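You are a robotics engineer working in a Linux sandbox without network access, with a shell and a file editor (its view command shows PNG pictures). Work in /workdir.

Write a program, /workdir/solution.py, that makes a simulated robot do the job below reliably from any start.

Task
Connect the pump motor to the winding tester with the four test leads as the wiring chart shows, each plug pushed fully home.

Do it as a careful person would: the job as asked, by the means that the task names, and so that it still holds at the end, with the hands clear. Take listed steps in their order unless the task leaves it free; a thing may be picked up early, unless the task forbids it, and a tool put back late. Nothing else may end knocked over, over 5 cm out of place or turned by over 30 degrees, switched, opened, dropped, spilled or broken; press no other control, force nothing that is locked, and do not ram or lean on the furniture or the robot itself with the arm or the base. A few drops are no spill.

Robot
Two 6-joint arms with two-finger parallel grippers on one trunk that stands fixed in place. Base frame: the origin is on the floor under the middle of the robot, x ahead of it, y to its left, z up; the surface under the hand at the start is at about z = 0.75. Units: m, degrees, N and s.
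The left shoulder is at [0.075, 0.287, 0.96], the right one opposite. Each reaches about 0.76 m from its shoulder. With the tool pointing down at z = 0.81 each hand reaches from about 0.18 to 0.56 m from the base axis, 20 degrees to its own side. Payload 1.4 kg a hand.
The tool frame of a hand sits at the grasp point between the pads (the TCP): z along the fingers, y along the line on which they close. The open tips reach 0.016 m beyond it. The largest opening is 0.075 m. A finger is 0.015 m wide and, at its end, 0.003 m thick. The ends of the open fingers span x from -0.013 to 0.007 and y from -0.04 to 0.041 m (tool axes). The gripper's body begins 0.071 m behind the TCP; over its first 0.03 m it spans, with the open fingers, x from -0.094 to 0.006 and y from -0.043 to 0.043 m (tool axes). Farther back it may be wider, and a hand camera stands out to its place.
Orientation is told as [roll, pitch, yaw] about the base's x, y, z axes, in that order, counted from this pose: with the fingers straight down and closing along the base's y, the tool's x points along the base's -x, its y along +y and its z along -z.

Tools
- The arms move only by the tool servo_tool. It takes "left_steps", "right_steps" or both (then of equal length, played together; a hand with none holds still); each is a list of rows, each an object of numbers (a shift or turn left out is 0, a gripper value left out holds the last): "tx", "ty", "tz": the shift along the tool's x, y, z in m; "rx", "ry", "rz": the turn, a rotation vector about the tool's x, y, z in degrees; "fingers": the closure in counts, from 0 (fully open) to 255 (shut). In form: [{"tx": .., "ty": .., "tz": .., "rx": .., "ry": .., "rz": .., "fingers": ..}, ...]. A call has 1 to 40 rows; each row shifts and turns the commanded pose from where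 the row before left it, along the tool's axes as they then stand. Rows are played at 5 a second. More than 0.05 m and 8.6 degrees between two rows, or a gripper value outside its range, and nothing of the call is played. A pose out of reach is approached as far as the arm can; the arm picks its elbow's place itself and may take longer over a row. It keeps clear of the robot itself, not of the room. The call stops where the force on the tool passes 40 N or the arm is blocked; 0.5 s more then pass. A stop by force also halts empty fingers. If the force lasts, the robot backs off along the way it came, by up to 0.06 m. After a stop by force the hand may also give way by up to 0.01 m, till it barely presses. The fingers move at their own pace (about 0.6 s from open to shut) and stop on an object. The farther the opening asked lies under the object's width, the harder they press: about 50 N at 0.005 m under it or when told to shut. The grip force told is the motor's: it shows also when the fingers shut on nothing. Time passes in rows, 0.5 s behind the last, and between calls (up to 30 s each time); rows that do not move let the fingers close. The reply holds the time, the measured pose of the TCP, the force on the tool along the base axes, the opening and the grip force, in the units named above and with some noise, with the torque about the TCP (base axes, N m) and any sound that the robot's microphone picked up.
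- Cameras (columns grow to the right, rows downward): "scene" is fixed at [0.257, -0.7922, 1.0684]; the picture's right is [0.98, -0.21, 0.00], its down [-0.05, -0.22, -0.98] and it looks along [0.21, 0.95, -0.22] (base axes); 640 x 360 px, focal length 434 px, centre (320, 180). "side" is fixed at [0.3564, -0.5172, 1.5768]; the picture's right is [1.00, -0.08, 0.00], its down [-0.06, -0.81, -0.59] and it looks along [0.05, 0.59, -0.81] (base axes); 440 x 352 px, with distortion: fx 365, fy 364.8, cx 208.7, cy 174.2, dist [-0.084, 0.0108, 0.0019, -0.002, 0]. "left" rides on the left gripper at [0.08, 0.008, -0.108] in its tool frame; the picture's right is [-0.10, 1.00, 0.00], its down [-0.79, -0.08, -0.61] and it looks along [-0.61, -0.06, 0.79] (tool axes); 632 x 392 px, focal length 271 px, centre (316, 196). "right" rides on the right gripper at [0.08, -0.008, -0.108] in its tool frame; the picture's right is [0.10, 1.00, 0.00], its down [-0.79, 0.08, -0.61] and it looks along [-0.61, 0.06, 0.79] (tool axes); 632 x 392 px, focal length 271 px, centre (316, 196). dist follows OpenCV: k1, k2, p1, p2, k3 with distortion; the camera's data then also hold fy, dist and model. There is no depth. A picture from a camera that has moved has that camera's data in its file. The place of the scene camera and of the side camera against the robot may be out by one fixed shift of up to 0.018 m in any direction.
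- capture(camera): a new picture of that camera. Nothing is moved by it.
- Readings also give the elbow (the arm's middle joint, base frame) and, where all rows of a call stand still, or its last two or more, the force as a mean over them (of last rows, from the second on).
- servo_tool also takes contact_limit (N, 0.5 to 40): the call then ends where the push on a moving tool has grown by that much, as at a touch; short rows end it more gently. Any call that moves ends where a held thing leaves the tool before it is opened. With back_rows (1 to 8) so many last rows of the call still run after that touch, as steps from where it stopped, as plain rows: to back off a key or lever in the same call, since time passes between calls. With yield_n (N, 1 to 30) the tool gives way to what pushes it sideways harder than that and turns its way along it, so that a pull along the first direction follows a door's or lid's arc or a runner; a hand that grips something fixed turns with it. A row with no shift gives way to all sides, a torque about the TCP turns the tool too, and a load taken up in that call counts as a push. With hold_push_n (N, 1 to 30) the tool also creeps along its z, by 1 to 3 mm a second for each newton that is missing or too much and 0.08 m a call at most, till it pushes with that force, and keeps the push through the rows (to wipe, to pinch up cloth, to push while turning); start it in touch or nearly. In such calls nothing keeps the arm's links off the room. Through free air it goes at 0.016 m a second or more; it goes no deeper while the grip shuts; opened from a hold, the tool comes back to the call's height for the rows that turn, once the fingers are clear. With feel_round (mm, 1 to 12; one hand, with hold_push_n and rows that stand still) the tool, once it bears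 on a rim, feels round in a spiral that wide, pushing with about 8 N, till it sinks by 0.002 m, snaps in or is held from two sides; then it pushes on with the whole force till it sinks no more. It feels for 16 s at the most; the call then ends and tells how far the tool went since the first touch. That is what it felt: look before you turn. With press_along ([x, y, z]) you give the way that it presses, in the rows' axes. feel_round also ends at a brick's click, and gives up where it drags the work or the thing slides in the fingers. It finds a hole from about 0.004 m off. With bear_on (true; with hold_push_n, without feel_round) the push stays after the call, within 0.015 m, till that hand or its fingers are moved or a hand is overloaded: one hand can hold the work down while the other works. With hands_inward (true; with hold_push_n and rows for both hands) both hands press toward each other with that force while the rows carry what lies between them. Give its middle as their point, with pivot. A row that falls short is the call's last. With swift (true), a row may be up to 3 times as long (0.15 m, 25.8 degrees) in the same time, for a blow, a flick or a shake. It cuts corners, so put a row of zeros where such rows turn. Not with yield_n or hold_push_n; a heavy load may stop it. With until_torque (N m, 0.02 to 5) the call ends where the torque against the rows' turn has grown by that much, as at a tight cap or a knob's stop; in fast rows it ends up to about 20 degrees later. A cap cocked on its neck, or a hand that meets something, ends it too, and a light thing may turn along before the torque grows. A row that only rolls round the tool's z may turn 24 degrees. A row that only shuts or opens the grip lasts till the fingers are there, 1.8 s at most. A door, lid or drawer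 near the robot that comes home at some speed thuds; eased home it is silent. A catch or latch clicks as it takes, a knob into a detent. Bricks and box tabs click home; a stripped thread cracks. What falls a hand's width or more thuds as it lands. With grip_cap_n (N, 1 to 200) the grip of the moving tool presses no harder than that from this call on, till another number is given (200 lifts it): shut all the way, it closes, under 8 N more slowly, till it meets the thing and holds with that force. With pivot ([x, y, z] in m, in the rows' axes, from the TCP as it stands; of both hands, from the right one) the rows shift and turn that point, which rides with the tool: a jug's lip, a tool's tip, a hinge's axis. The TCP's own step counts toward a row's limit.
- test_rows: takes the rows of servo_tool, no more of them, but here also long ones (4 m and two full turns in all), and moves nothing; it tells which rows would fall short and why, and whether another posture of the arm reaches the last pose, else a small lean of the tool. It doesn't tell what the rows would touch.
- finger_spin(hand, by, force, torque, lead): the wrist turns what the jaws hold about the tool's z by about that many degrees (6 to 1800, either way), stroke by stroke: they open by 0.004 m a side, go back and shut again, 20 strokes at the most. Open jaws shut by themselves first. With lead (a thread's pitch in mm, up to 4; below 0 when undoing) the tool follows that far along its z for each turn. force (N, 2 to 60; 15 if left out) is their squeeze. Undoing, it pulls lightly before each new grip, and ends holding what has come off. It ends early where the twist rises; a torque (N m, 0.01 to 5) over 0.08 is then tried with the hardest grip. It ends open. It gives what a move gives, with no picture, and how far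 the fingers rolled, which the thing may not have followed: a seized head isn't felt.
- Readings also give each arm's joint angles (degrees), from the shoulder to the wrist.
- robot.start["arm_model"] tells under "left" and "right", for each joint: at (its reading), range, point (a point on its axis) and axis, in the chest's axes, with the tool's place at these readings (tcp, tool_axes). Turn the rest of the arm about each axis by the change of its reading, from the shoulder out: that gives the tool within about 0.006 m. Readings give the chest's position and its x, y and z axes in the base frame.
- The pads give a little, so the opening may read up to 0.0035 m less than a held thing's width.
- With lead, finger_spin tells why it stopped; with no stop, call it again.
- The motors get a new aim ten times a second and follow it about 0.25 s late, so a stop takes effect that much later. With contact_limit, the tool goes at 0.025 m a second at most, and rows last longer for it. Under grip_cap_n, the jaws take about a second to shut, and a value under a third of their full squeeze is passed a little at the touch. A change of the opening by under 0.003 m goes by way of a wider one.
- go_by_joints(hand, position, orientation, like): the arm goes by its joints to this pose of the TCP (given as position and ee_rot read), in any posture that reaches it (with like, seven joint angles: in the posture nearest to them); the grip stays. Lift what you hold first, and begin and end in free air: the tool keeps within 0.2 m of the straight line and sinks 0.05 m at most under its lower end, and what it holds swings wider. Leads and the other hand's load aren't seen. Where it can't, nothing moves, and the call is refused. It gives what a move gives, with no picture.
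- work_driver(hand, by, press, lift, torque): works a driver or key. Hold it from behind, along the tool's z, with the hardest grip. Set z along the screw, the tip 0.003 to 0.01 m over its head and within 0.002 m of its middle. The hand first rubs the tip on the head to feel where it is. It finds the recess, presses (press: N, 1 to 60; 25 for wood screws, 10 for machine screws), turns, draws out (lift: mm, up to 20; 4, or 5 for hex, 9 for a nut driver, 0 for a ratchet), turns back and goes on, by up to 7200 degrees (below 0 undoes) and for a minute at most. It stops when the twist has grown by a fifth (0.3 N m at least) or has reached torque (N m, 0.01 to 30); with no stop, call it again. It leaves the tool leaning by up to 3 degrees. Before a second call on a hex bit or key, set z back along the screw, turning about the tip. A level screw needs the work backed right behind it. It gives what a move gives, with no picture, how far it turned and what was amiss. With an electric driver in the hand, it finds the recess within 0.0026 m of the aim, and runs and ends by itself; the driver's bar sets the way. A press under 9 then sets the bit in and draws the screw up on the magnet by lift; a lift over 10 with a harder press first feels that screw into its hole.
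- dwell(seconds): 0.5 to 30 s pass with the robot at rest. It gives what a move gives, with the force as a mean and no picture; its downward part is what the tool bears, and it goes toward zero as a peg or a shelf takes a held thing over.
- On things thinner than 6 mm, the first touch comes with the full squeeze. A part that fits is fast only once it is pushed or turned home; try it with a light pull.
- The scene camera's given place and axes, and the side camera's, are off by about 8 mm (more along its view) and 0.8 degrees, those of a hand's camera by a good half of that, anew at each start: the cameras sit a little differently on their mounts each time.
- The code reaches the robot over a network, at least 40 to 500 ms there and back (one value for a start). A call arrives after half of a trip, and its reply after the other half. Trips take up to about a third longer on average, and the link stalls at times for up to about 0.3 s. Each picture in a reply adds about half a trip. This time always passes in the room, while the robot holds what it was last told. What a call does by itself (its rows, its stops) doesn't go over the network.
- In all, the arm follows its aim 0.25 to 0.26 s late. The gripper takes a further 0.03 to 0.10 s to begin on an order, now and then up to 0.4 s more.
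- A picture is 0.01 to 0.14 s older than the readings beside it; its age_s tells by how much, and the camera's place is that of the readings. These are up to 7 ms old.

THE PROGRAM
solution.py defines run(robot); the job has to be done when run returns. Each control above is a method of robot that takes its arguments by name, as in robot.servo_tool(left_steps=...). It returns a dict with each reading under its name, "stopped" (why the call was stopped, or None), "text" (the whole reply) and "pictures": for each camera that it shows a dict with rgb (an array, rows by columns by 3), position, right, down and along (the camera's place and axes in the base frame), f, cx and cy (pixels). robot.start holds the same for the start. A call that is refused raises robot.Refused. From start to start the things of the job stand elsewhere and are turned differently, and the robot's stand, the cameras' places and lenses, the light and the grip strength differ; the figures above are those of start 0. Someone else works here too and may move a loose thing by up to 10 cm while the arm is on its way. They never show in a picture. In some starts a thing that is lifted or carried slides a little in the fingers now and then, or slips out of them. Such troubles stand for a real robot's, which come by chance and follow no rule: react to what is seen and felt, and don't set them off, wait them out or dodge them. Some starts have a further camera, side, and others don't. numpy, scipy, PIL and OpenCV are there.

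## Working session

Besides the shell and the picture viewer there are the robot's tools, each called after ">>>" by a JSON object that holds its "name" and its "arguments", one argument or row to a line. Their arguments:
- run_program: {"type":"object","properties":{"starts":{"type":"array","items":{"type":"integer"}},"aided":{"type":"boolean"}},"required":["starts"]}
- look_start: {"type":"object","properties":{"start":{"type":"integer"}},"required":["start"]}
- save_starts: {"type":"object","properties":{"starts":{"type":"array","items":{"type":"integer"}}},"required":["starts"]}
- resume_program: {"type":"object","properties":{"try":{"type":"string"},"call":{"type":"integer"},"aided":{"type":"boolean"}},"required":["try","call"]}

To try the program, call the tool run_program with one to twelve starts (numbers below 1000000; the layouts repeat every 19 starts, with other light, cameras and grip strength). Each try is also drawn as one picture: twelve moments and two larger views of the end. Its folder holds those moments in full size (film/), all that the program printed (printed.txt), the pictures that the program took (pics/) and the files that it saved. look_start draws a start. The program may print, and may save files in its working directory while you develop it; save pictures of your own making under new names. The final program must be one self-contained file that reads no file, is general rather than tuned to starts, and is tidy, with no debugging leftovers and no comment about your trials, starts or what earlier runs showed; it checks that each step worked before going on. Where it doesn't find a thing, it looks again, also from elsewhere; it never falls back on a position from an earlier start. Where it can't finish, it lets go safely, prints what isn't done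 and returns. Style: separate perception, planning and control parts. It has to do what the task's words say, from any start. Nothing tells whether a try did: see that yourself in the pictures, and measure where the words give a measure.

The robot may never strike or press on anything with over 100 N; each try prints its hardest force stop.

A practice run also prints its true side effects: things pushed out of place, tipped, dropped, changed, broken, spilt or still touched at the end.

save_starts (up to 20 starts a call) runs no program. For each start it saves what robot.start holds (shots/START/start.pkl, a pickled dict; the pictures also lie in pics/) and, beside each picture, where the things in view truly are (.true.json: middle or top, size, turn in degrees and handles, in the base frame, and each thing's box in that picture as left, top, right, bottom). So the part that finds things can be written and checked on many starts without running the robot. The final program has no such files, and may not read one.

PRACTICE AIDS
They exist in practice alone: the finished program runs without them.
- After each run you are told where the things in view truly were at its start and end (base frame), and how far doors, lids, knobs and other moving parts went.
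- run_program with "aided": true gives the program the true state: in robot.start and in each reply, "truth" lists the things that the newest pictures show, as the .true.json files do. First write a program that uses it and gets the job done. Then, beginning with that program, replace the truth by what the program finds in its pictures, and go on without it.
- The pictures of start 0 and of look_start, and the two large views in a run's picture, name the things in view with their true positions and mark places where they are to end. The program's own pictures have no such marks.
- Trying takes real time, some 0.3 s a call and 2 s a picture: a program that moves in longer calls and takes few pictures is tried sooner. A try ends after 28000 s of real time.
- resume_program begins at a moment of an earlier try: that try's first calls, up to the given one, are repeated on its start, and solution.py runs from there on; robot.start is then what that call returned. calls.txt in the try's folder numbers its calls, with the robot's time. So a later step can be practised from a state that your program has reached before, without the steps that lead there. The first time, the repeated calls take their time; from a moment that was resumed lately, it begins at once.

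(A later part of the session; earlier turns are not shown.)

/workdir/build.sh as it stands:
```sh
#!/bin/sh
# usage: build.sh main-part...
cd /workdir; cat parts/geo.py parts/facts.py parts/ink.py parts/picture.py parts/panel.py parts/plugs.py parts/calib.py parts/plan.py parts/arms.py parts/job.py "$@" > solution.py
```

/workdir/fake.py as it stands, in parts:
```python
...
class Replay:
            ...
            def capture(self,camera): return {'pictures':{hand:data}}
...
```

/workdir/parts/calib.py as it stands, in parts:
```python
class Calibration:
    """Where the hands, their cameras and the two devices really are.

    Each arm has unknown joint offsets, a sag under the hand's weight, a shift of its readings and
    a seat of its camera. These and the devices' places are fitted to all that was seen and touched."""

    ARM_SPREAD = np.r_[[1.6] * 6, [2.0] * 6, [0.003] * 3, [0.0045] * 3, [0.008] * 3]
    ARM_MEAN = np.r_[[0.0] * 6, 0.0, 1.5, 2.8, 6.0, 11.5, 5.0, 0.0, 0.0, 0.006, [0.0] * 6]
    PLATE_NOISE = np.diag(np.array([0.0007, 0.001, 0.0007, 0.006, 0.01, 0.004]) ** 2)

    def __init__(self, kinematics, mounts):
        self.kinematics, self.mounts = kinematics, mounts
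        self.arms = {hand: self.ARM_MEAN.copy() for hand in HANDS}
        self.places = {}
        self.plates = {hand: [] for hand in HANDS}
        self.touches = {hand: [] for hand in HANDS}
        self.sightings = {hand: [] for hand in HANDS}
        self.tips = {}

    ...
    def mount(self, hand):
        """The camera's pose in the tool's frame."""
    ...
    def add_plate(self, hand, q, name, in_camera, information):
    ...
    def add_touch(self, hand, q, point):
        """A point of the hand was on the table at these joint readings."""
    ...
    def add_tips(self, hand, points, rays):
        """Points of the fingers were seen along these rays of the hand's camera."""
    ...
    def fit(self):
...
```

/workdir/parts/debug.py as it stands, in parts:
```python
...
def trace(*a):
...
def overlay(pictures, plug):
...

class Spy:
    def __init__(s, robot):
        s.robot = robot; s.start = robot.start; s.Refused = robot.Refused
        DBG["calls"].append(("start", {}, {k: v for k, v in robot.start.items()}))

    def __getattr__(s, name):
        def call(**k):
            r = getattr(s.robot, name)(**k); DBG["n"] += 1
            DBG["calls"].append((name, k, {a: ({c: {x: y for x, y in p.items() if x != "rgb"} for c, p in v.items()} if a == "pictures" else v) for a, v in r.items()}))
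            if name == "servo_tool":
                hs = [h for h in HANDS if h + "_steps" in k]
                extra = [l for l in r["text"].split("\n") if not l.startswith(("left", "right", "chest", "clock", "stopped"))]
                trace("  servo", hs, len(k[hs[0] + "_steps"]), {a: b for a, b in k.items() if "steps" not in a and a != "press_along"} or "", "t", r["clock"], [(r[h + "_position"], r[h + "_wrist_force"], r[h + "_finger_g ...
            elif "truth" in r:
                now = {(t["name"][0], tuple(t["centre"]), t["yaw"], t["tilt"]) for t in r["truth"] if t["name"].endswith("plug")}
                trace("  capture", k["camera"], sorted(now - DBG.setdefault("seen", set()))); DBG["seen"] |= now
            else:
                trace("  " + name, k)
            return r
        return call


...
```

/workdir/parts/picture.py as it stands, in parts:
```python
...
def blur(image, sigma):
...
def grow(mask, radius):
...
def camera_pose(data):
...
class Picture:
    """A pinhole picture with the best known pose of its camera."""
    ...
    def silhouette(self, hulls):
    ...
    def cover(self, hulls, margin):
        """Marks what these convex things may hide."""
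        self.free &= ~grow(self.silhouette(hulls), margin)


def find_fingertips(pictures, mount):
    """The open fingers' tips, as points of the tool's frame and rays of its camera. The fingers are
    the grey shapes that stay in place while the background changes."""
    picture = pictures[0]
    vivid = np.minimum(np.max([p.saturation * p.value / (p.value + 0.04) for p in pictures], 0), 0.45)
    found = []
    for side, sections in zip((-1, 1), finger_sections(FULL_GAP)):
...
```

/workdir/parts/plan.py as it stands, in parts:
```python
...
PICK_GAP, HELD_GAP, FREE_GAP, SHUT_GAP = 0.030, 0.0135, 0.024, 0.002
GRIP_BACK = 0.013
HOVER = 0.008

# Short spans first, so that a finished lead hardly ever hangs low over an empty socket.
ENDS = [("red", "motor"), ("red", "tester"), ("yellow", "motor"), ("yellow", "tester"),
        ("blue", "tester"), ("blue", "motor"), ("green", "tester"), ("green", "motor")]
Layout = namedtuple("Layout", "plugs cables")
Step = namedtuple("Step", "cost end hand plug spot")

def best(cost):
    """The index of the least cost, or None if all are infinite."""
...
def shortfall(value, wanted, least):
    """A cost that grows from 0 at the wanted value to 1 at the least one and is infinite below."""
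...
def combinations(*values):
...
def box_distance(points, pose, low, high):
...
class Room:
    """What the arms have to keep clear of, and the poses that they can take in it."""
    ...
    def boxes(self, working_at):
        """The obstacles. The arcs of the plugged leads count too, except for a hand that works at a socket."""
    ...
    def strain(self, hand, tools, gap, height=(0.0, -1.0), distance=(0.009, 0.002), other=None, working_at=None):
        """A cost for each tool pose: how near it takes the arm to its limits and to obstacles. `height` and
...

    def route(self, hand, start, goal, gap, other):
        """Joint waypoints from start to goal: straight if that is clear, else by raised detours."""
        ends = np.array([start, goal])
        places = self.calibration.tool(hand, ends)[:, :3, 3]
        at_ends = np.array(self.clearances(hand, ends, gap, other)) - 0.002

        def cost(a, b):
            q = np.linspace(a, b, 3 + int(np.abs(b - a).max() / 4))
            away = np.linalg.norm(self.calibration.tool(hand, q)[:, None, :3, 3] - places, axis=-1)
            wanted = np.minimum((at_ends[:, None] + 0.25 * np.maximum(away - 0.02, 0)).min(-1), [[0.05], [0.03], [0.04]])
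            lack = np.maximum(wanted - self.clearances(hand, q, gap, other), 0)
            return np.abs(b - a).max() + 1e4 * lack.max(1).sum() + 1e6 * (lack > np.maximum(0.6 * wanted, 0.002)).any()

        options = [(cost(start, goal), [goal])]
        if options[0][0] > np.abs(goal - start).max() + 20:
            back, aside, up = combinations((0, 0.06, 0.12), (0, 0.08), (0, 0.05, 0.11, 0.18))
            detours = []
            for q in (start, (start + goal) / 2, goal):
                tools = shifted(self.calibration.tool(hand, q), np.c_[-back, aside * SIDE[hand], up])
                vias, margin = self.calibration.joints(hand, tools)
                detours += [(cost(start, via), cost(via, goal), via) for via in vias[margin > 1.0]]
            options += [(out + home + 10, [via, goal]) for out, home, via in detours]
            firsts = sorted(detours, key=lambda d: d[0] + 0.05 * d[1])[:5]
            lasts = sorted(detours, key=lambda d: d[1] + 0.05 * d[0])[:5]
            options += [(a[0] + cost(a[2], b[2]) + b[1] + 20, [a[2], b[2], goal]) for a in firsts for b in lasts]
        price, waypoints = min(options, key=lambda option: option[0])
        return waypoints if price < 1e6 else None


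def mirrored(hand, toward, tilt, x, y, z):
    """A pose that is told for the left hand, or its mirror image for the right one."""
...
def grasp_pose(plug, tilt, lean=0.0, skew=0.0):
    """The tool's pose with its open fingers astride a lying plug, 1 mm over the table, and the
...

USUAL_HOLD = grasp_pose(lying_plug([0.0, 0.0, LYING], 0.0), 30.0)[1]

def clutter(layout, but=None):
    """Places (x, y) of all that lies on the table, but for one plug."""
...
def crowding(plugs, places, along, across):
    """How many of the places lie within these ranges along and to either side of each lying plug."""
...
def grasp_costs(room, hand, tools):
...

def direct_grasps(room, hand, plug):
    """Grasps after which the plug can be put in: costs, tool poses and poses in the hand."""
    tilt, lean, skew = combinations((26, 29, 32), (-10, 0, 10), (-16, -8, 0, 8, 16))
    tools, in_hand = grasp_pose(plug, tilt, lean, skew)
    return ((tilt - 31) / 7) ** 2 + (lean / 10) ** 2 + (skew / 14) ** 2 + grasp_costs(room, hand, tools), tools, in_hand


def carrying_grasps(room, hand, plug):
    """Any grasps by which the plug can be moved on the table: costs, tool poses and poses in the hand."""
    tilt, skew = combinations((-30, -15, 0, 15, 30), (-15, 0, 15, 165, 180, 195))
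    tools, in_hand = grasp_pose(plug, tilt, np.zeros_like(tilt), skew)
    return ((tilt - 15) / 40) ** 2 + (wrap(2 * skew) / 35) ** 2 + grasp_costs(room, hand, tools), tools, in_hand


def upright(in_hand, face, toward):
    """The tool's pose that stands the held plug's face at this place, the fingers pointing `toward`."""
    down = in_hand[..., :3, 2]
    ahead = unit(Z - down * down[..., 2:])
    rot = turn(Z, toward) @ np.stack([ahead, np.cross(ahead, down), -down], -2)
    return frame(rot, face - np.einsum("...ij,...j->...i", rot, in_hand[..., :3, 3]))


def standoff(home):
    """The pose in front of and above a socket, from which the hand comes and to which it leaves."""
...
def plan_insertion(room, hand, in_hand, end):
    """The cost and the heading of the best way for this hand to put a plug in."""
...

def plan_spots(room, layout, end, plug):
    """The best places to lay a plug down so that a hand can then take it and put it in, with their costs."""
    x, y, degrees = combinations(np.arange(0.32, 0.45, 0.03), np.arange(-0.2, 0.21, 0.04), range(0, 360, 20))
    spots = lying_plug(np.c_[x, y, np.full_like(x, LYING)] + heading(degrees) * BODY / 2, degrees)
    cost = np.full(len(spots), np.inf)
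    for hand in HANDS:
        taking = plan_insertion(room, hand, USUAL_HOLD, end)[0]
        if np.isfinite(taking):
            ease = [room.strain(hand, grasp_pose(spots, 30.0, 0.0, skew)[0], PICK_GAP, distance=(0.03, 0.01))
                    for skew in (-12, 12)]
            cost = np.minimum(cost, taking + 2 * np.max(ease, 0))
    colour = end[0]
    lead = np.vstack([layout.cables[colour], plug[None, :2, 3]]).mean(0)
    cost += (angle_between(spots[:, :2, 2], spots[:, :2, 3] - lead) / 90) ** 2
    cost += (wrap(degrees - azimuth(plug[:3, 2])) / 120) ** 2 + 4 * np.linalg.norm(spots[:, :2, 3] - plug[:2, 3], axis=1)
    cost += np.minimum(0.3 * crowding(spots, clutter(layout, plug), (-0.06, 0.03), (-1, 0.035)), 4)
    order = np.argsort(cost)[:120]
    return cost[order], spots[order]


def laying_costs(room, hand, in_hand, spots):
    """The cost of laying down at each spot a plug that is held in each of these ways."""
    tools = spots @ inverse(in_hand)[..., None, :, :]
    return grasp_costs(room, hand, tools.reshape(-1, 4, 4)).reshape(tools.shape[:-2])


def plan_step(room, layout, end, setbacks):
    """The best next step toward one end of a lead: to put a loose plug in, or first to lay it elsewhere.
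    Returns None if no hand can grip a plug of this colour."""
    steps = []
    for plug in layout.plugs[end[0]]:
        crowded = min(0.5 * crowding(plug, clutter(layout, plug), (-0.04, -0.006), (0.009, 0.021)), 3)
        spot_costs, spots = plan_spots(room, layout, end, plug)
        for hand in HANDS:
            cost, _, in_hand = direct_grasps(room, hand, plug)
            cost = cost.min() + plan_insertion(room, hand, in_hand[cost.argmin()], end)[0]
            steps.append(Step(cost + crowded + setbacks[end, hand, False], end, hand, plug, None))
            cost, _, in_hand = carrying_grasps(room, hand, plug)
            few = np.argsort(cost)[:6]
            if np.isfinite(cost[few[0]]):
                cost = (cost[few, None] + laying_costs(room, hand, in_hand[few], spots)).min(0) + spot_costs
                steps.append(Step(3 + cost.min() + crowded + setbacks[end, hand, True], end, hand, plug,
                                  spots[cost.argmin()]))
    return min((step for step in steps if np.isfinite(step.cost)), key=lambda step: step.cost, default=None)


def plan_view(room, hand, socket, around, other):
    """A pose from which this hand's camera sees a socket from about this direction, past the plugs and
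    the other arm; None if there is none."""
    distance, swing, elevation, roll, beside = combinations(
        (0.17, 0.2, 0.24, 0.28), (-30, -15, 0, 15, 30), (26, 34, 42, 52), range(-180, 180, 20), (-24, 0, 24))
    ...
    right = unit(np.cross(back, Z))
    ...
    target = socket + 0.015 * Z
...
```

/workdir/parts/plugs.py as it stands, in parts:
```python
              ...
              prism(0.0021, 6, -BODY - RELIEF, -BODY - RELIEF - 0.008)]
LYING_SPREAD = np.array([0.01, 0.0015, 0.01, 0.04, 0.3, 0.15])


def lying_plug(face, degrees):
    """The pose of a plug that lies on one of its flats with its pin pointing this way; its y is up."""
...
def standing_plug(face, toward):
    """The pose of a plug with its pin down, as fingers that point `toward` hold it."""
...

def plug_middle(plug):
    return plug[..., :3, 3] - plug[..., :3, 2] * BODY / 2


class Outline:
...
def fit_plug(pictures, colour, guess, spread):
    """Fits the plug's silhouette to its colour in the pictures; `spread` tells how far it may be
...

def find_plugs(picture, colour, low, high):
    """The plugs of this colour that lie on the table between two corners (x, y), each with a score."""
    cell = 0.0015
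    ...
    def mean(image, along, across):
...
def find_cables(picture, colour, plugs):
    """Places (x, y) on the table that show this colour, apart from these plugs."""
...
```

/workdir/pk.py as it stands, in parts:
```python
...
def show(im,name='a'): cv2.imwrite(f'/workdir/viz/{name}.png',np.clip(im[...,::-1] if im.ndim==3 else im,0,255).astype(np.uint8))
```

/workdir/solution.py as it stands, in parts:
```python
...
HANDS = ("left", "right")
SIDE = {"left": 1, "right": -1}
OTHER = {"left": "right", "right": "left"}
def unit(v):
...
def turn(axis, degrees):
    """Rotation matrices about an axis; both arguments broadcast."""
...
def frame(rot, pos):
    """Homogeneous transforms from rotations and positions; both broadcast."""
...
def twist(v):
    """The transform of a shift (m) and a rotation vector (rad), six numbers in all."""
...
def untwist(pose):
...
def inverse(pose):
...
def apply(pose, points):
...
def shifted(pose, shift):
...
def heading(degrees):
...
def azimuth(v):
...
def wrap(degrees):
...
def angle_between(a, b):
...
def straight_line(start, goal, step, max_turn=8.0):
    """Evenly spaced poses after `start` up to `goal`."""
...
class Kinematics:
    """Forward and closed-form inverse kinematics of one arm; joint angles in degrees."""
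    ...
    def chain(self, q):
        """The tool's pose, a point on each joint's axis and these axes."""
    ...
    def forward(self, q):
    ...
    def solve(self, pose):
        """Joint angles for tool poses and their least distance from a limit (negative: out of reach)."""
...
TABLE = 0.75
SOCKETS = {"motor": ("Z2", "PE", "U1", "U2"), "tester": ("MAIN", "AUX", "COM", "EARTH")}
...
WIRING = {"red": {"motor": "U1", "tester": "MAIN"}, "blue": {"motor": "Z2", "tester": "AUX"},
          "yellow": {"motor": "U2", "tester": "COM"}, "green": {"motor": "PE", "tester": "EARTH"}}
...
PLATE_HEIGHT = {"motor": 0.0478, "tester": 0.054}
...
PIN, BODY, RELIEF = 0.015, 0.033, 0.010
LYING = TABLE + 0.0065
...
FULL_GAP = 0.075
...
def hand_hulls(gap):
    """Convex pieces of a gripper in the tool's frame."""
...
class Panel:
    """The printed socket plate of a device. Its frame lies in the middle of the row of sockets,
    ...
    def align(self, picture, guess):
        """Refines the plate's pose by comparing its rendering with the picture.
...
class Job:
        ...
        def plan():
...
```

View /workdir/runs/009_start0/film.png

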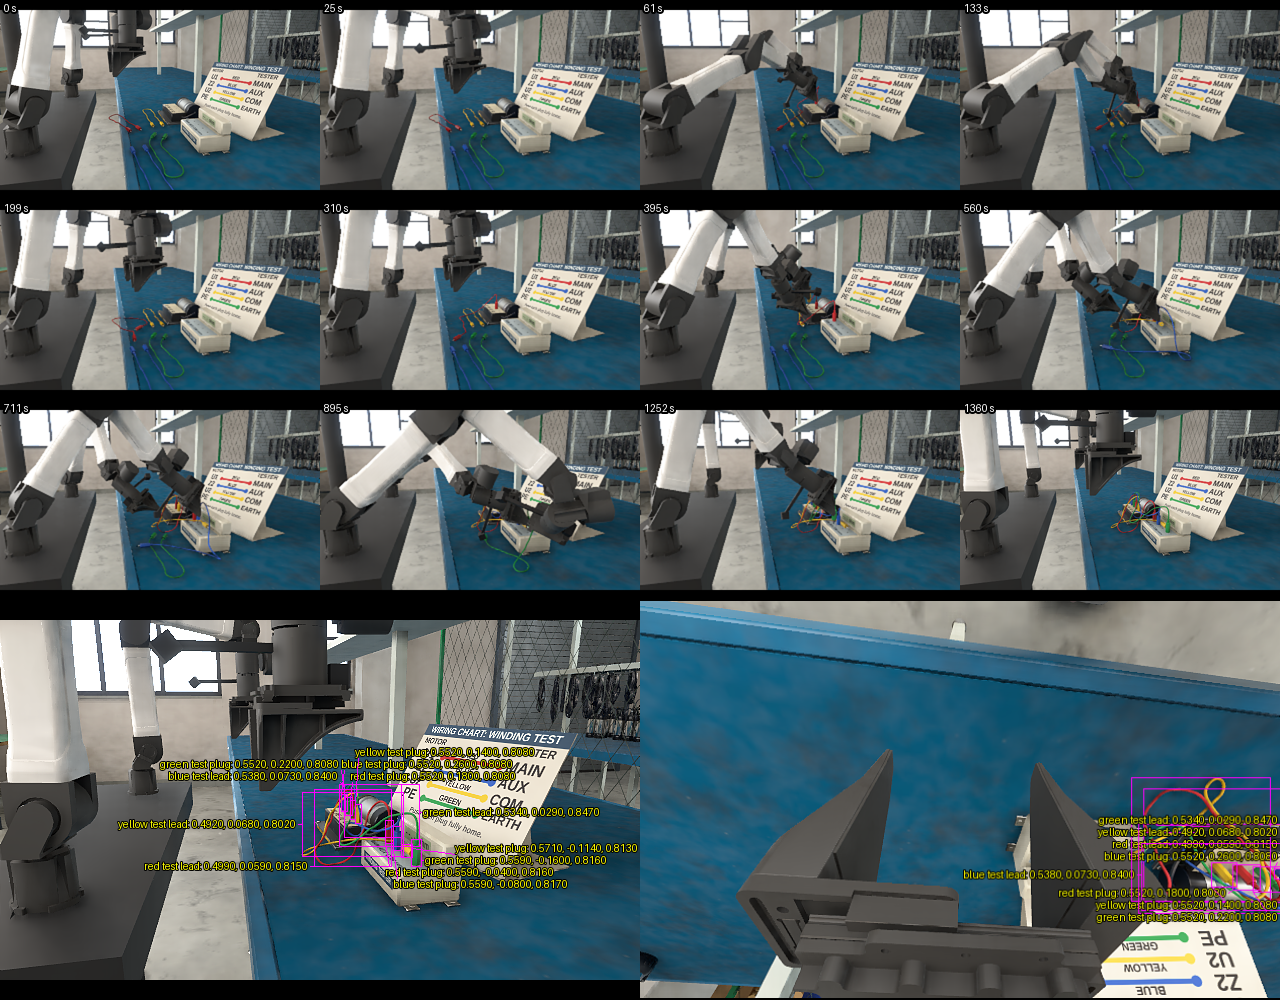

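```bash
cd /workdir; cp -r parts parts_old3
cat > parts/arms.py <<'EOF'


# ======================================================================================
# Control
# ======================================================================================

class Setback(Exception):
    """A step did not work; the job goes on from a fresh look."""


def reported_pose(reading, hand):
    rot = Rotation.from_euler("xyz", reading[hand + "_ee_rot"], degrees=True).as_matrix()
    return frame(rot @ np.diag([-1.0, 1.0, -1.0]), reading[hand + "_position"])


def closure(gap):
    return float(np.clip(round(255 * (1 - gap / FULL_GAP)), 0, 255))


class Arms:
    """Moves the hands to calibrated poses and takes their cameras' pictures.

    Rows are relative, so a move that is reckoned from the measured pose makes up for what the soft
    joints have left short. A hand that bears on something is reckoned from its aim instead."""

    YIELD = np.array([0.18, 0.18, 0.18, 4.2, 4.2, 4.2])  # degrees for each N m on a joint

    def __init__(self, robot):
        self.robot, self.reading = robot, robot.start
        chest = np.array(robot.start["chest position"])
        self.kinematics = {hand: Kinematics(robot.start["arm_model"][hand], chest, SIDE[hand]) for hand in HANDS}
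        mounts = {hand: inverse(reported_pose(robot.start, hand)) @ camera_pose(robot.start["pictures"][hand])
                  for hand in HANDS}
        self.calibration = Calibration(self.kinematics, mounts)
        self.room = Room(self.calibration)
        self.aims = {}
        self.snaps = 0

    def joints(self, hand):
        return self.kinematics[hand].solve(reported_pose(self.reading, hand))[0]

    def tool(self, hand):
        return self.calibration.tool(hand, self.joints(hand))

    def gap(self, hand):
        return float(self.reading[hand + "_finger_gap"])

    def state(self, hand):
        return self.joints(hand), self.gap(hand)

    def play(self, rows, **options):
        """Plays rows for one or both hands; tells whether they ran to their end."""
        count = max(map(len, rows.values()))
        for first in range(0, count, 40):
            steps = {hand + "_steps": (own + [{"tx": 0.0}] * count)[first:min(first + 40, count)]
                     for hand, own in rows.items()}
            self.reading = self.robot.servo_tool(**steps, **options)
            self.snaps += "snap" in str(self.reading.get("heard"))
            if self.reading["stopped"]:
                self.aims.clear()
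                return False
        return True

    def follow(self, paths, gap=None, bearing=False, **options):
        """Leads hands through joint readings, the fingers going to `gap`; tells whether nothing stopped them."""
        rows = {}
        for hand, path in paths.items():
            start = [self.joints(hand)]
            if hand in self.aims:
                aim = self.aims.pop(hand)
                start = np.linspace(aim, path[0], 2 + int(np.abs(path[0] - aim).max() / 3))[:-1]
            poses = self.kinematics[hand].forward(np.vstack([start, path]))
            steps = untwist(inverse(poses[:-1]) @ poses[1:]) * np.r_[[1.0] * 3, [180 / np.pi] * 3]
            rows[hand] = [dict(zip(("tx", "ty", "tz", "rx", "ry", "rz"), map(float, step.round(7)))) for step in steps]
            if gap is not None:
                rows[hand][0]["fingers"] = closure(gap)
            if bearing:
                self.aims[hand] = path[-1]
        return self.play(rows, **options)

    def line(self, hand, goal, step=0.02, **options):
        """Moves the tool straight to a pose; tells whether nothing stopped it."""
        path, margin = self.calibration.joints(hand, straight_line(self.tool(hand), goal, step, 6.0))
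        if margin.min() < -3.0:
            raise Setback("a pose is out of reach")
        return self.follow({hand: path}, **options)

    def nudge(self, hand, shift):
        """Shifts the tool straight, as far as the arm can."""
        tool = self.tool(hand)
        path, margin = self.calibration.joints(hand, straight_line(tool, shifted(tool, shift), 0.015))
        path = path[np.minimum.accumulate(margin) > -3.0]
        return len(path) > 0 and self.follow({hand: path})

    def settle(self, hand, goal, within=np.inf):
        """Moves straight to a pose in free air, then sideways until the tool is `within` this of it."""
        moved = self.line(hand, goal)
        for _ in range(2):
            short = (goal - self.tool(hand))[:3, 3] * [1, 1, 0]
            if moved and np.linalg.norm(short) > within:
                moved = self.nudge(hand, short)
        if not moved:
            raise Setback("the hand was stopped")

    def lower(self, hand, goal):
        """Feels its way down to a pose and tells how far over it the hand has stayed. The joints'
        friction can feel like a touch, so a stop that comes early is tried again."""
        for _ in range(3):
            before = self.tool(hand)[2, 3]
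            arrived = self.line(hand, goal, 0.005, bearing=True, contact_limit=14)
            height = self.tool(hand)[2, 3]
            if arrived or height < goal[2, 3] + 0.004 or height > before - 0.001:
                break
        return height - goal[2, 3]

    def push(self, hand, tool, point, force):
        """Presses straight down with a point of the tool while it stays in this pose: each joint is aimed
        as far beyond its place as it yields to that force. Tells whether nothing stopped the hand."""
        q = self.calibration.joints(hand, tool)[0]
        reported, points, axes = self.kinematics[hand].chain(q)
        torques = np.cross(axes, apply(reported, point) - points) @ (-force * Z)
        self.aims.setdefault(hand, self.joints(hand))
        return self.follow({hand: [q + self.YIELD * torques] * 3}, bearing=True)

    def way(self, hand, goal, step, carrying):
        """Joint readings along a clear route to a pose."""
        target, margin = self.calibration.joints(hand, goal)
        waypoints = margin > -2 and self.room.route(hand, self.joints(hand), target, self.gap(hand),
                                                    self.state(OTHER[hand]), carrying)
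        if not waypoints:
            raise Setback("there is no clear way")
        path = []
        for a, b in zip([self.joints(hand)] + waypoints, waypoints):
            poses = self.kinematics[hand].forward(np.linspace(a, b, 21))
            speed = 20 * untwist(inverse(poses[:-1]) @ poses[1:])
            count = max(np.linalg.norm(speed[:, :3], axis=1).max() / step,
                        np.linalg.norm(speed[:, 3:], axis=1).max() / np.radians(min(8.0, 260 * step)))
            path += list(np.linspace(a, b, 2 + int(count))[1:])
        return path

    def travel(self, goals, gap=None, carrying=False):
        """Moves one or both hands to poses along clear routes, opening the fingers to `gap`."""
        paths = {hand: self.way(hand, goal, 0.025 if carrying else 0.04, carrying) for hand, goal in goals.items()
                 if np.abs(self.tool(hand) - goal)[:3, 3].max() > 0.01 or np.abs(self.tool(hand) - goal).max() > 0.06
                 or gap is not None and abs(self.gap(hand) - gap) > 0.003}
        if paths and not self.follow(paths, gap):
            raise Setback("the hand was stopped on its way")
        if any(np.linalg.norm((self.tool(hand) - goal)[:3, 3]) > 0.02 for hand, goal in goals.items()):
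            raise Setback("the hand fell short")

    def grip(self, hand, gap):
        for _ in range(2):
            if self.play({hand: [{"fingers": closure(gap)}]}):
                break

    def held_width(self, hand):
        """The width of what is between the shut fingers."""
        if self.reading[hand + "_finger_force"] < 15:
            self.grip(hand, 0.0)
        return self.gap(hand)

    def look(self, hand):
        data = self.robot.capture(camera=hand)["pictures"][hand]
        picture = Picture(data, self.tool(hand) @ self.calibration.mount(hand))
        picture.cover([apply(self.tool(hand), hull) for hull in hand_hulls(self.gap(hand))], 3)
        picture.cover([apply(self.tool(OTHER[hand]), hull) for hull in hand_hulls(self.gap(OTHER[hand]))], 4)
        return picture
EOF
cat > parts/job.py <<'EOF'


# ======================================================================================
# The job
# ======================================================================================

# A plug in a hand, with its pose in the tool's frame as it was gripped and as it was last seen.
Hold = namedtuple("Hold", "hand end gripped pose")


class Job:
    """Finds the devices and the leads, and puts the plugs in one by one."""

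    # Poses of the left hand (camera's side, tilt, x, y, z); the right hand takes their mirror images.
    REST = (180, 0, 0.29, 0.34, 1.0)
    SURVEY = [(180, -8, 0.42, 0.14, 1.0), (125, 0, 0.43, 0.14, 0.94), (235, 0, 0.40, 0.16, 0.95),
              (180, -35, 0.46, 0.15, 0.93), (180, -55, 0.47, 0.16, 0.91)]
    WIDER_SURVEY = [(180, -8, 0.40, 0.28, 1.0), (150, -15, 0.36, 0.2, 1.0), (210, -15, 0.36, 0.2, 1.0)]
    LOOKOUTS = [(180, -4, 0.32, 0.13, 0.97), (180, 0, 0.33, 0.32, 0.97), (125, 0, 0.42, 0.16, 0.96),
                (250, 10, 0.42, 0.2, 0.98), (180, -8, 0.41, 0.14, 1.0)]

    def __init__(self, robot):
        self.arms = Arms(robot)
        self.calibration, self.room = self.arms.calibration, self.arms.room
        self.panels = {name: Panel(name) for name in SOCKETS}
        self.layout = self.hold = None
        self.drift = {}
        self.home = set()
        self.setbacks = Counter()

    # ---- Looking

    def look_with_both(self, pose):
        self.arms.travel({hand: mirrored(hand, *pose) for hand in HANDS}, gap=FULL_GAP)
        return {hand: self.arms.look(hand) for hand in HANDS}

    def sight_plate(self, hand, picture, name):
        """Looks for a plate in a picture and measures it for the calibration."""
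        panel = self.panels[name]
        if name in self.calibration.places:
            guess, score = panel.search(picture, self.calibration.device(name), (0.04, 0.04), range(-8, 9, 4))
        else:
            guess = frame(np.eye(3), [0.55, 0.0, TABLE + PLATE_HEIGHT[name]])
            guess, score = panel.search(picture, guess, (0.12, 0.42), range(-24, 25, 4))
        found = panel.align(picture, guess) if score > 0.42 else None
        trace("plate", hand, name, score, found and found[2])
        if found and found[2] > 0.86:
            self.calibration.add_plate(hand, self.arms.joints(hand), name, *found[:2])

    def survey(self):
        """Finds both devices and calibrates the arms on them."""
        pictures = []
        for pose in self.SURVEY + self.WIDER_SURVEY:
            if pose in self.WIDER_SURVEY and len(self.calibration.places) == len(SOCKETS):
                break
            pictures.append(self.look_with_both(pose))
            for hand, name in itertools.product(HANDS, SOCKETS):
                self.sight_plate(hand, pictures[-1][hand], name)
            self.calibration.fit()
        pictures.append(self.look_with_both(self.LOOKOUTS[0]))
        for hand in HANDS:
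            tips = find_fingertips([pair[hand] for pair in pictures], self.calibration.mounts[hand])
            if tips:
                self.calibration.add_tips(hand, *tips)
        self.calibration.fit()
        trace("survey", self.calibration.places, self.calibration.arms, list(self.calibration.tips))
        return len(self.calibration.places) == len(SOCKETS)

    def true_tool(self, hand):
        """The tool's pose, with the drift from the calibration that the last sight of a plate has shown."""
        return self.drift.get(hand, np.eye(4)) @ self.arms.tool(hand)

    def anchored_look(self, hand, device):
        """A picture whose camera is placed by the plate in it, if the plate can be made out."""
        picture = self.arms.look(hand)
        calibrated, plate = picture.pose, self.calibration.device(device)
        picture.pose = self.drift.get(hand, np.eye(4)) @ calibrated
        found = self.panels[device].align(picture, plate)
        if found and found[2] > 0.8:
            in_camera, information, _ = found
            if hand not in self.drift:
                self.calibration.add_plate(hand, self.arms.joints(hand), device, in_camera, information)
            picture.anchor(plate, in_camera, information)
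            self.drift[hand] = picture.pose @ inverse(calibrated)
        trace("anchor", hand, device, found and found[2], 1000 * untwist(inverse(plate) @ self.drift.get(hand, np.eye(4)) @ plate))
        return picture

    def read_table(self, pictures):
        """The loose plugs and the cables that these pictures show."""
        plugs = {colour: [] for colour in WIRING}
        for colour, own in plugs.items():
            found = [f for picture in pictures for f in find_plugs(picture, colour, (0.18, -0.5), (0.62, 0.5))]
            for plug, score in sorted(found, key=lambda f: -f[1]):
                middle = plug_middle(plug)
                free = all(box_distance(middle, *box) > 0.003 for box in self.room.boxes(None))
                if free and score > 0.9 and all(np.linalg.norm(middle - plug_middle(known)) > 0.014 for known in own):
                    own.append(plug)
                    trace("loose", colour, plug[:3, 3], azimuth(plug[:3, 2]), score)
        cables = {colour: np.vstack([find_cables(picture, colour, own) for picture in pictures])
                  for colour, own in plugs.items()}
        return Layout(plugs, cables)

    def next_step(self):
        """Looks over the table, from more places if need be, until there is a plug to work on."""
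        pictures = []
        for pose in self.LOOKOUTS:
            pictures += self.look_with_both(pose).values()
            self.layout = self.read_table(pictures)
            for end in sorted(self.open_ends(), key=lambda end: self.setbacks[end] // 2):
                step = plan_step(self.room, self.layout, end, self.setbacks)
                if step:
                    trace("STEP", step.cost, step.end, step.hand, step.plug[:3, 3], azimuth(step.plug[:3, 2]), step.grasp, step.spot is not None and (step.spot[:3, 3], azimuth(step.spot[:3, 2])))
                    return step
        return None

    def open_ends(self):
        return [end for end in ENDS if end not in self.room.plugged]

    def find_again(self, hand, colour, plug):
        place = plug_middle(plug)
        found = [f for f, _ in find_plugs(self.arms.look(hand), colour, place - 0.06, place + 0.06)]
        if not found:
            raise Setback("the plug is not where it was")
        return min(found, key=lambda f: np.linalg.norm(plug_middle(f) - place))

    def locate(self):
        """The held plug's pose, as both hands' cameras see it against the plate."""
        hand, (colour, device), _, pose = self.hold
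        width = self.arms.held_width(hand)
        if not is_plug(width):
            raise Setback("the plug has slipped out")
        pictures = [self.anchored_look(seeing, device) for seeing in (hand, OTHER[hand])]
        plug, seen = fit_held_plug(pictures, colour, self.true_tool(hand) @ pose, width)
        trace("locate", width, "tip", 1000 * (apply(plug, PIN * Z) - self.room.socket(colour, device)), "dir", plug[:3, 2], "seen", seen.ravel(), "moved", 1000 * untwist(inverse(self.true_tool(hand) @ pose) @ plug))
        overlay(pictures, plug)
        if seen[:, 1].max() < 0.55:
            raise Setback("the plug cannot be made out in the fingers")
        return plug

    def see_hold(self):
        plug = self.locate()
        self.hold = self.hold._replace(pose=between_fingers(inverse(self.true_tool(self.hold.hand)) @ plug))

    def plug_height(self, picture, end):
        """How far a plug stands out of its socket: infinite if it is not there, None if the view is blocked."""
        socket = self.room.socket(*end)
        plug, [(visible, agreement)] = fit_plug([picture], end[0], standing_plug(socket, 0.0), STANDING_SPREAD)
        trace("seat", end, 1000 * (plug[:3, 3] - socket), plug[:3, 2], visible, agreement)
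        overlay([picture], plug)
        if visible < 0.5:
            return None
        return plug[2, 3] - socket[2] if agreement > 0.55 else np.inf

    # ---- Handling

    def pick(self, step):
        """Grips a lying plug and lifts it."""
        arms, hand, plug = self.arms, step.hand, step.plug
        arms.travel({OTHER[hand]: mirrored(OTHER[hand], *self.REST)})
        arms.travel({hand: shifted(grasp_pose(plug, *step.grasp)[0], 0.035 * Z)}, gap=PICK_GAP)
        plug = self.find_again(hand, step.end[0], plug)
        trace("hover", 1000 * (plug - step.plug)[:3, 3], angle_between(plug[:3, 2], step.plug[:3, 2]))
        if np.linalg.norm(plug_middle(plug) - plug_middle(step.plug)) > 0.014 or \
                angle_between(plug[:3, 2], step.plug[:3, 2]) > 15:
            raise Setback("the plug has been moved")
        tool, in_hand = grasp_pose(plug, *step.grasp)
        arms.settle(hand, shifted(tool, 0.018 * Z), 0.0012)
        height = arms.lower(hand, shifted(tool, -0.0015 * Z))
        trace("touch", 1000 * (arms.tool(hand) - tool)[:3, 3])
        if height > 0.0065:
            raise Setback("a finger came down on something")
        arms.grip(hand, 0.0)
        if not is_plug(arms.held_width(hand)):
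            arms.grip(hand, PICK_GAP)
            raise Setback("the grip is not on the plug")
        self.hold = Hold(hand, step.end, in_hand, in_hand)
        if not arms.nudge(hand, 0.045 * Z) or not is_plug(arms.held_width(hand)):
            raise Setback("the plug did not come up")

    def lay_down(self, spot=None):
        """Lays the held plug on the table, in this place if the hand can reach it."""
        arms, (hand, end, gripped, _) = self.arms, self.hold
        costs, spots = plan_spots(self.room, self.layout, end, arms.tool(hand) @ gripped)
        if spot is not None:
            costs, spots = np.r_[0.0, costs], np.concatenate([[spot], spots])
        index = best(costs + laying_costs(self.room, hand, gripped, spots))
        if index is None:
            raise Setback("there is no place to lay the plug")
        tool = spots[index] @ inverse(gripped)
        arms.travel({hand: shifted(tool, 0.03 * Z)}, carrying=True)
        height = arms.lower(hand, shifted(tool, 0.001 * Z))
        trace("laid", height)
        arms.grip(hand, PICK_GAP)
        self.hold = None
        arms.nudge(hand, 0.05 * Z)

    def heading_for(self, hand, in_hand, end):
        cost, toward = plan_insertion(self.room, hand, in_hand, end)
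        if not np.isfinite(cost):
            raise Setback("the plug sits badly in the fingers")
        return toward

    def come_near(self, hand, in_hand, end, **options):
        """Brings a hand in front of a socket and the other one to watch it; returns the fingers' heading."""
        arms, watcher, socket = self.arms, OTHER[hand], self.room.socket(*end)
        toward = self.heading_for(hand, in_hand, end)
        home = upright(in_hand, socket, toward)
        arms.travel({hand: standoff(home)}, **options)
        view = plan_view(self.room, watcher, socket, toward + 110 * SIDE[watcher],
                         (self.calibration.joints(hand, shifted(home, PIN * Z))[0], HELD_GAP))
        if view is not None:
            arms.travel({watcher: view}, gap=SHUT_GAP)
        self.drift = {}
        return toward

    def find_hole(self, toward):
        """Dips the pin lightly where its hole is likeliest, until it goes in. Returns the tool's turn."""
        arms, (hand, end, _, _) = self.arms, self.hold
        socket, search = self.room.socket(*end), HoleSearch()

        def over(height):
            tool = upright(self.hold.pose, socket + np.r_[search.aim(), PIN + height], toward)
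            return inverse(self.drift.get(hand, np.eye(4))) @ tool

        arms.settle(hand, over(0.022))
        self.see_hold()
        toward = self.heading_for(hand, self.hold.pose, end)
        for _ in range(12):
            arms.settle(hand, over(0.005))
            self.see_hold()
            arms.settle(hand, over(0.0025), 0.0004)
            tool = arms.tool(hand)
            trace("ready", 1000 * search.aim(), 1000 * (tool - over(0.0))[:3, 3])
            arms.line(hand, shifted(tool, (over(-0.006) - tool)[2, 3] * Z), 0.004, bearing=True)
            trace("dipped", 1000 * (arms.tool(hand) - over(0.0))[:3, 3])
            tip = apply(self.locate(), PIN * Z) - socket
            if tip[2] < -0.0025 and np.linalg.norm(tip[:2]) < 0.0035:
                trace("CAUGHT", 1000 * tip)
                return tool[:3, :3]
            trace("MISSED", 1000 * tip)
            search.missed(tip[:2])
        raise Setback("the pin does not find its hole")

    def push_home(self, rot):
        """Pushes the plug, whose pin is in its hole, until it snaps in, and lets go of it."""
        arms, (hand, end, _, pose) = self.arms, self.hold
        self.room.plugged.add(end)
        snaps, start = arms.snaps, arms.tool(hand)
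        for force in (10, 17, 23, 28):
            free = arms.push(hand, frame(rot, arms.tool(hand)[:3, 3] - 0.003 * Z), pose[:3, 3], force)
            trace("pushed", force, arms.snaps > snaps, 1000 * (arms.tool(hand) - start)[:3, 3], np.degrees(Rotation.from_matrix(arms.tool(hand)[:3, :3] @ rot.T).as_rotvec()), arms.reading.get(hand + "_mean force"))
            if arms.snaps > snaps or not free:
                break
        if free:
            arms.push(hand, frame(rot, arms.tool(hand)[:3, 3] + 0.0002 * force * Z), pose[:3, 3], 0.0)
            trace("eased", 1000 * (arms.tool(hand) - start)[:3, 3], arms.reading.get(hand + "_mean force"))
        debug_locate(self)
        arms.grip(hand, FREE_GAP)
        self.hold = None
        back = -unit(rot[:, 2] * [1, 1, 0])
        arms.nudge(hand, 0.035 * back + 0.004 * Z)
        arms.nudge(hand, 0.04 * back + 0.04 * Z)
        height = self.plug_height(self.anchored_look(OTHER[hand], end[1]), end)
        self.calibration.fit()
        if arms.snaps > snaps or height is not None and height < 0.0015:
            self.home.add(end)
            trace("HOME", end)
        else:
            raise Setback("the plug is not home")

    def insert(self):
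        """Puts the held plug in its socket."""
        arms, (hand, end, gripped, _) = self.arms, self.hold
        toward = self.come_near(hand, gripped, end, carrying=True)
        try:
            rot = self.find_hole(toward)
        except Setback:
            arms.nudge(hand, 0.02 * Z)
            arms.nudge(hand, 0.01 * Z - 0.05 * heading(toward))
            raise
        self.push_home(rot)

    def reseat(self, end):
        """Grips a plug that stands in its socket anew and pushes it home."""
        arms, socket = self.arms, self.room.socket(*end)
        hand = min(HANDS, key=lambda hand: plan_insertion(self.room, hand, USUAL_HOLD, end)[0]
                   + self.setbacks[end, hand, False])
        toward = self.come_near(hand, USUAL_HOLD, end, gap=PICK_GAP)
        pictures = [self.anchored_look(seeing, end[1]) for seeing in (hand, OTHER[hand])]
        plug, seen = fit_plug(pictures, end[0], standing_plug(socket + 0.006 * Z, 0.0), STANDING_SPREAD)
        trace("reseat", 1000 * (plug[:3, 3] - socket), plug[:3, 2], seen.ravel())
        overlay(pictures, plug)
        if seen[:, 1].max() < 0.55:
            self.room.plugged.remove(end)
            raise Setback("the plug is out of its socket")
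        tool = inverse(self.drift.get(hand, np.eye(4))) @ upright(USUAL_HOLD, plug[:3, 3], toward)
        arms.settle(hand, shifted(tool, -0.03 * tool[:3, 2]), 0.0015)
        arms.settle(hand, tool, 0.0015)
        arms.grip(hand, 0.0)
        self.hold = Hold(hand, end, USUAL_HOLD, USUAL_HOLD)
        self.push_home(tool[:3, :3])

    def withdraw(self):
        """Lays down what a hand still holds, and lifts a hand that is low."""
        arms = self.arms
        if self.hold:
            hand = self.hold.hand
            arms.travel({OTHER[hand]: mirrored(OTHER[hand], *self.REST)})
            if arms.held_width(hand) > 0.002:
                self.lay_down()
            self.hold = None
        for hand in sorted(HANDS, key=lambda hand: -SIDE[hand] * arms.tool(hand)[1, 3]):
            if arms.tool(hand)[2, 3] < TABLE + 0.03:
                arms.nudge(hand, 0.05 * Z)
            arms.travel({hand: mirrored(hand, *self.REST)})

    def inspect(self):
        """Looks at all plugs that were put in, and takes back those that are not home any more."""
        for device, hand in (("motor", "left"), ("tester", "right")):
            unsure = [end for end in self.home if end[1] == device]
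            for around in (180, 140, 220):
                view = unsure and plan_view(self.room, hand, self.calibration.device(device)[:3, 3], around,
                                            self.arms.state(OTHER[hand]))
                if unsure and view is not None:
                    self.arms.travel({hand: view}, gap=SHUT_GAP)
                    self.drift = {}
                    picture = self.anchored_look(hand, device)
                    heights = {end: self.plug_height(picture, end) for end in unsure}
                    unsure = [end for end, height in heights.items() if height is None or height > 0.002]
            self.home -= set(unsure)
            self.arms.travel({hand: mirrored(hand, *self.REST)})

    def work(self):
        """Goes on until all plugs are home or nothing more can be done."""
        for _ in range(30):
            step = None
            try:
                self.withdraw()
                if len(self.home) == len(ENDS):
                    self.inspect()
                    if len(self.home) == len(ENDS):
                        return
                proud = [end for end in self.room.plugged - self.home if self.setbacks[end, "reseat"] < 3]
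                if proud:
                    self.setbacks[proud[0], "reseat"] += 1
                    self.reseat(proud[0])
                    continue
                step = self.next_step()
                if step is None:
                    return
                self.pick(step)
                if step.spot is None:
                    self.insert()
                else:
                    self.lay_down(step.spot)
            except (Setback, self.arms.robot.Refused) as setback:
                trace("SETBACK", setback)
                if step:
                    self.setbacks[step.end] += 1
                    self.setbacks[step.end, step.hand, step.spot is not None] += 1


def run(robot):
    job = Job(robot)
    try:
        if job.survey():
            job.work()
        job.withdraw()
    except (Setback, robot.Refused) as setback:
        print("Gave up:", setback)
    for colour, device in ENDS:
        if (colour, device) not in job.home:
            print(f"Not done: the {colour} lead is not plugged home in {WIRING[colour][device]} on the {device}.")
EOF
python - <<'EOF'
import re
def sub(path, old, new, count=1):
    s=open(path).read(); assert s.count(old)>=1,(path,old); open(path,'w').write(s.replace(old,new) if count==0 else s.replace(old,new,count))
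# picture.anchor
sub('parts/picture.py','''        self.free &= ~grow(self.silhouette(hulls), margin)
''','''        self.free &= ~grow(self.silhouette(hulls), margin)

    def anchor(self, known, in_camera, information):
        """Corrects the camera's pose by a thing of known pose that was measured in the picture."""
        expected = inverse(self.pose) @ known
        prior = np.diag(1 / np.array([0.003, 0.003, 0.003, 0.01, 0.01, 0.01]) ** 2)
        change = np.linalg.solve(information + prior, information @ untwist(inverse(expected) @ in_camera))
        self.pose = known @ inverse(expected @ twist(change))
''')
# plugs
sub('parts/plugs.py','''LYING_SPREAD = np.array([0.01, 0.0015, 0.01, 0.04, 0.3, 0.15])
''','''LYING_SPREAD = np.array([0.01, 0.0015, 0.01, 0.04, 0.3, 0.15])
HELD_SPREAD = np.array([0.0015, 0.005, 0.005, 0.15, 0.04, 0.03])
STANDING_SPREAD = np.array([0.0008, 0.0008, 0.006, 0.05, 0.05, 0.3])
''')
sub('parts/plugs.py','''def plug_middle(plug):''','''def between_fingers(in_hand):
    """A plug's pose in the tool's frame, rolled about its pin so that its x lies the way the fingers close."""
    pin = in_hand[:3, 2]
    up = unit(np.cross(pin, Y * np.sign(in_hand[1, 0])))
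    return frame(np.stack([np.cross(up, pin), up, pin], -1), in_hand[:3, 3])


def is_plug(width):
    """Whether fingers that stand this far apart hold a plug's body."""
    return 0.0105 < width < 0.0168


def plug_middle(plug):''')
sub('parts/plugs.py','''def find_plugs(picture''','''def fit_held_plug(pictures, colour, guess, width):
    """Fits a plug that is gripped over its flats or its corners, and may have swung or slid in the fingers."""
    roll = turn(Z, 30.0 if width < 0.0129 else 0.0)
    grip = frame(np.eye(3), [0.0, 0.0, -0.02])
    fits = []
    for swing, slide in ((0, 0), (20, 0), (-20, 0), (0, 0.008), (0, -0.008), (45, 0), (-45, 0)):
        start = guess @ grip @ frame(turn(X, swing) @ roll, slide * Z) @ inverse(grip)
        plug, seen = fit_plug(pictures, colour, start, HELD_SPREAD)
        fits.append((np.average(seen[:, 1], weights=np.minimum(seen[:, 0], 0.2) + 1e-6), plug, seen))
        if fits[-1][0] > 0.8:
            break
    return max(fits, key=lambda fit: fit[0])[1:]


def find_plugs(picture''')
# calibration: drop touches and sightings
s=open('parts/calib.py').read()
s=s.replace('''        self.touches = {hand: [] for hand in HANDS}
        self.sightings = {hand: [] for hand in HANDS}
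''','')
s=re.sub(r'    def add_touch.*?(    def add_tips)',r'\1',s,flags=re.S)
s=re.sub(r'        if self.touches\[hand\]:.*?(        if hand in self.tips)',r'\1',s,flags=re.S)
s=s.replace('all that was seen and touched','all that was seen')
open('parts/calib.py','w').write(s)
# plan
sub('parts/plan.py','Step = namedtuple("Step", "cost end hand plug spot")','Step = namedtuple("Step", "cost end hand plug grasp spot")')
sub('parts/plan.py','''    def route(self, hand, start, goal, gap, other):
        """Joint waypoints from start to goal: straight if that is clear, else by raised detours."""''','''    def route(self, hand, start, goal, gap, other, carrying):
        """Joint waypoints from start to goal: straight if that is clear, else by raised detours.
        What is carried stays over the table."""''')
sub('parts/plan.py','''            away = np.linalg.norm(self.calibration.tool(hand, q)[:, None, :3, 3] - places, axis=-1)
''','''            path = self.calibration.tool(hand, q)[:, :3, 3]
            away = np.linalg.norm(path[:, None] - places, axis=-1)
''')
sub('parts/plan.py','''            return np.abs(b - a).max() + 1e4 * lack.max(1).sum() + 1e6 * (lack > np.maximum(0.6 * wanted, 0.002)).any()
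''','''            overhang = carrying * max(min(0.33, places[:, 0].min()) - path[:, 0].min(), 0.0)
            blocked = (lack > np.maximum(0.6 * wanted, 0.002)).any()
            return np.abs(b - a).max() + 1e4 * lack.max(1).sum() + 2e3 * overhang + 1e6 * blocked
''')
sub('parts/plan.py','USUAL_HOLD = grasp_pose(lying_plug([0.0, 0.0, LYING], 0.0), 30.0)[1]','''def hold_at(tilt):
    return grasp_pose(lying_plug([0.0, 0.0, LYING], 0.0), tilt)[1]


USUAL_HOLD = hold_at(USUAL_TILT)''')
sub('parts/plan.py','GRIP_BACK = 0.013\n','GRIP_BACK = 0.013\nUSUAL_TILT = 33.0\n')
s=open('parts/plan.py').read()
a=s.index('def direct_grasps'); b=s.index('def upright')
s=s[:a]+'''def direct_grasps(room, hand, plug):
    """Grasps (tilt, lean, skew) after which the plug can be put in, with their costs."""
    tilt, lean, skew = grasps = combinations((27, 30, 33), (-10, 0, 10), (-16, -8, 0, 8, 16))
    cost = ((tilt - USUAL_TILT) / 7) ** 2 + (lean / 10) ** 2 + (skew / 14) ** 2
    cost += shortfall(37 - tilt - np.abs(lean) / 2, 2, 0) + grasp_costs(room, hand, grasp_pose(plug, *grasps)[0])
    return cost, grasps.T


def carrying_grasps(room, hand, plug):
    """Any grasps (tilt, lean, skew) by which the plug can be moved on the table, with their costs."""
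    tilt, _, skew = grasps = combinations((-30, -15, 0, 15, 30), (0,), (-15, 0, 15, 165, 180, 195))
    cost = ((tilt - 15) / 40) ** 2 + (wrap(2 * skew) / 35) ** 2
    return cost + grasp_costs(room, hand, grasp_pose(plug, *grasps)[0]), grasps.T


'''+s[b:]
a=s.index('def plan_spots'); b=s.index('def laying_costs')
s=s[:a]+'''def insertion_cost(room, hand, end):
    """The cost for this hand to put a plug in, counting in that the plug may swing a little in the fingers."""
    swung = [plan_insertion(room, hand, hold_at(USUAL_TILT + swing), end)[0] for swing in (-7, 7)]
    return plan_insertion(room, hand, USUAL_HOLD, end)[0] + min(max(swung), 8) / 2


def plan_spots(room, layout, end, plug):
    """The best places to lay a plug down so that a hand can then take it and put it in, with their costs."""
    x, y, degrees = combinations(np.arange(0.33, 0.46, 0.03), np.arange(-0.2, 0.21, 0.04), range(0, 360, 20))
    spots = lying_plug(np.c_[x, y, np.full_like(x, LYING)] + heading(degrees) * BODY / 2, degrees)
    cost = np.full(len(spots), np.inf)
    for hand in HANDS:
        taking = insertion_cost(room, hand, end)
        if np.isfinite(taking):
            ease = [room.strain(hand, grasp_pose(spots, USUAL_TILT, 0.0, skew)[0], PICK_GAP, distance=(0.03, 0.01))
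                    for skew in (-12, 12)]
            cost = np.minimum(cost, taking + 2 * np.max(ease, 0))
    colour = end[0]
    lead = np.vstack([layout.cables[colour], plug[None, :2, 3]]).mean(0)
    cost += (angle_between(spots[:, :2, 2], spots[:, :2, 3] - lead) / 90) ** 2 + shortfall(x, 0.37, 0.3)
    cost += (wrap(degrees - azimuth(plug[:3, 2])) / 120) ** 2 + 4 * np.linalg.norm(spots[:, :2, 3] - plug[:2, 3], axis=1)
    cost += np.minimum(0.3 * crowding(spots, clutter(layout, plug), (-0.06, 0.03), (-1, 0.035)), 4)
    order = np.argsort(cost)[:120]
    return cost[order], spots[order]


'''+s[b:]
a=s.index('    steps = []\n'); b=s.index('def plan_view')
s=s[:a]+'''    steps = []
    taking = {hand: insertion_cost(room, hand, end) for hand in HANDS}
    for plug in layout.plugs[end[0]]:
        crowded = min(0.5 * crowding(plug, clutter(layout, plug), (-0.04, -0.006), (0.009, 0.021)), 3)
        spot_costs, spots = plan_spots(room, layout, end, plug)
        for hand in HANDS:
            cost, grasps = direct_grasps(room, hand, plug)
            steps.append(Step(cost.min() + taking[hand] + crowded + setbacks[end, hand, False], end, hand, plug,
                              grasps[cost.argmin()], None))
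            cost, grasps = carrying_grasps(room, hand, plug)
            few = np.argsort(cost)[:6]
            if np.isfinite(cost[few[0]]):
                in_hand = grasp_pose(plug, *grasps[few].T)[1]
                cost = cost[few, None] + laying_costs(room, hand, in_hand, spots) + spot_costs
                grasp, spot = np.unravel_index(cost.argmin(), cost.shape)
                steps.append(Step(3 + cost.min() + crowded + setbacks[end, hand, True], end, hand, plug,
                                  grasps[few[grasp]], spots[spot]))
    return min((step for step in steps if np.isfinite(step.cost)), key=lambda step: step.cost, default=None)


'''+s[b:]
s+='''

class HoleSearch:
    """Where a hole may be, as an offset from where it is seen, given where the pin has missed it."""

    def __init__(self):
        self.places = combinations(*[np.linspace(-0.005, 0.005, 41)] * 2).T
        self.chances = (1 + np.sum(self.places ** 2, 1) / 0.0014 ** 2) ** -2.5

    def missed(self, place):
        self.chances *= 1 - 0.85 * np.exp(-(np.linalg.norm(self.places - place, axis=1) / 0.0011) ** 4)

    def aim(self):
        return self.places[blur(self.chances.reshape(41, 41), 2.5).argmax()]
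'''
open('parts/plan.py','w').write(s)
sub('parts/debug.py','class Spy:','''def debug_locate(job):
    try: job.locate()
    except Setback as s: trace("locate failed", s)


class Spy:''')
EOF
./build.sh parts/debug.py; python -c "import solution"; python -m pyflakes solution.py 2>/dev/null | head
```

```text
(no output)
```

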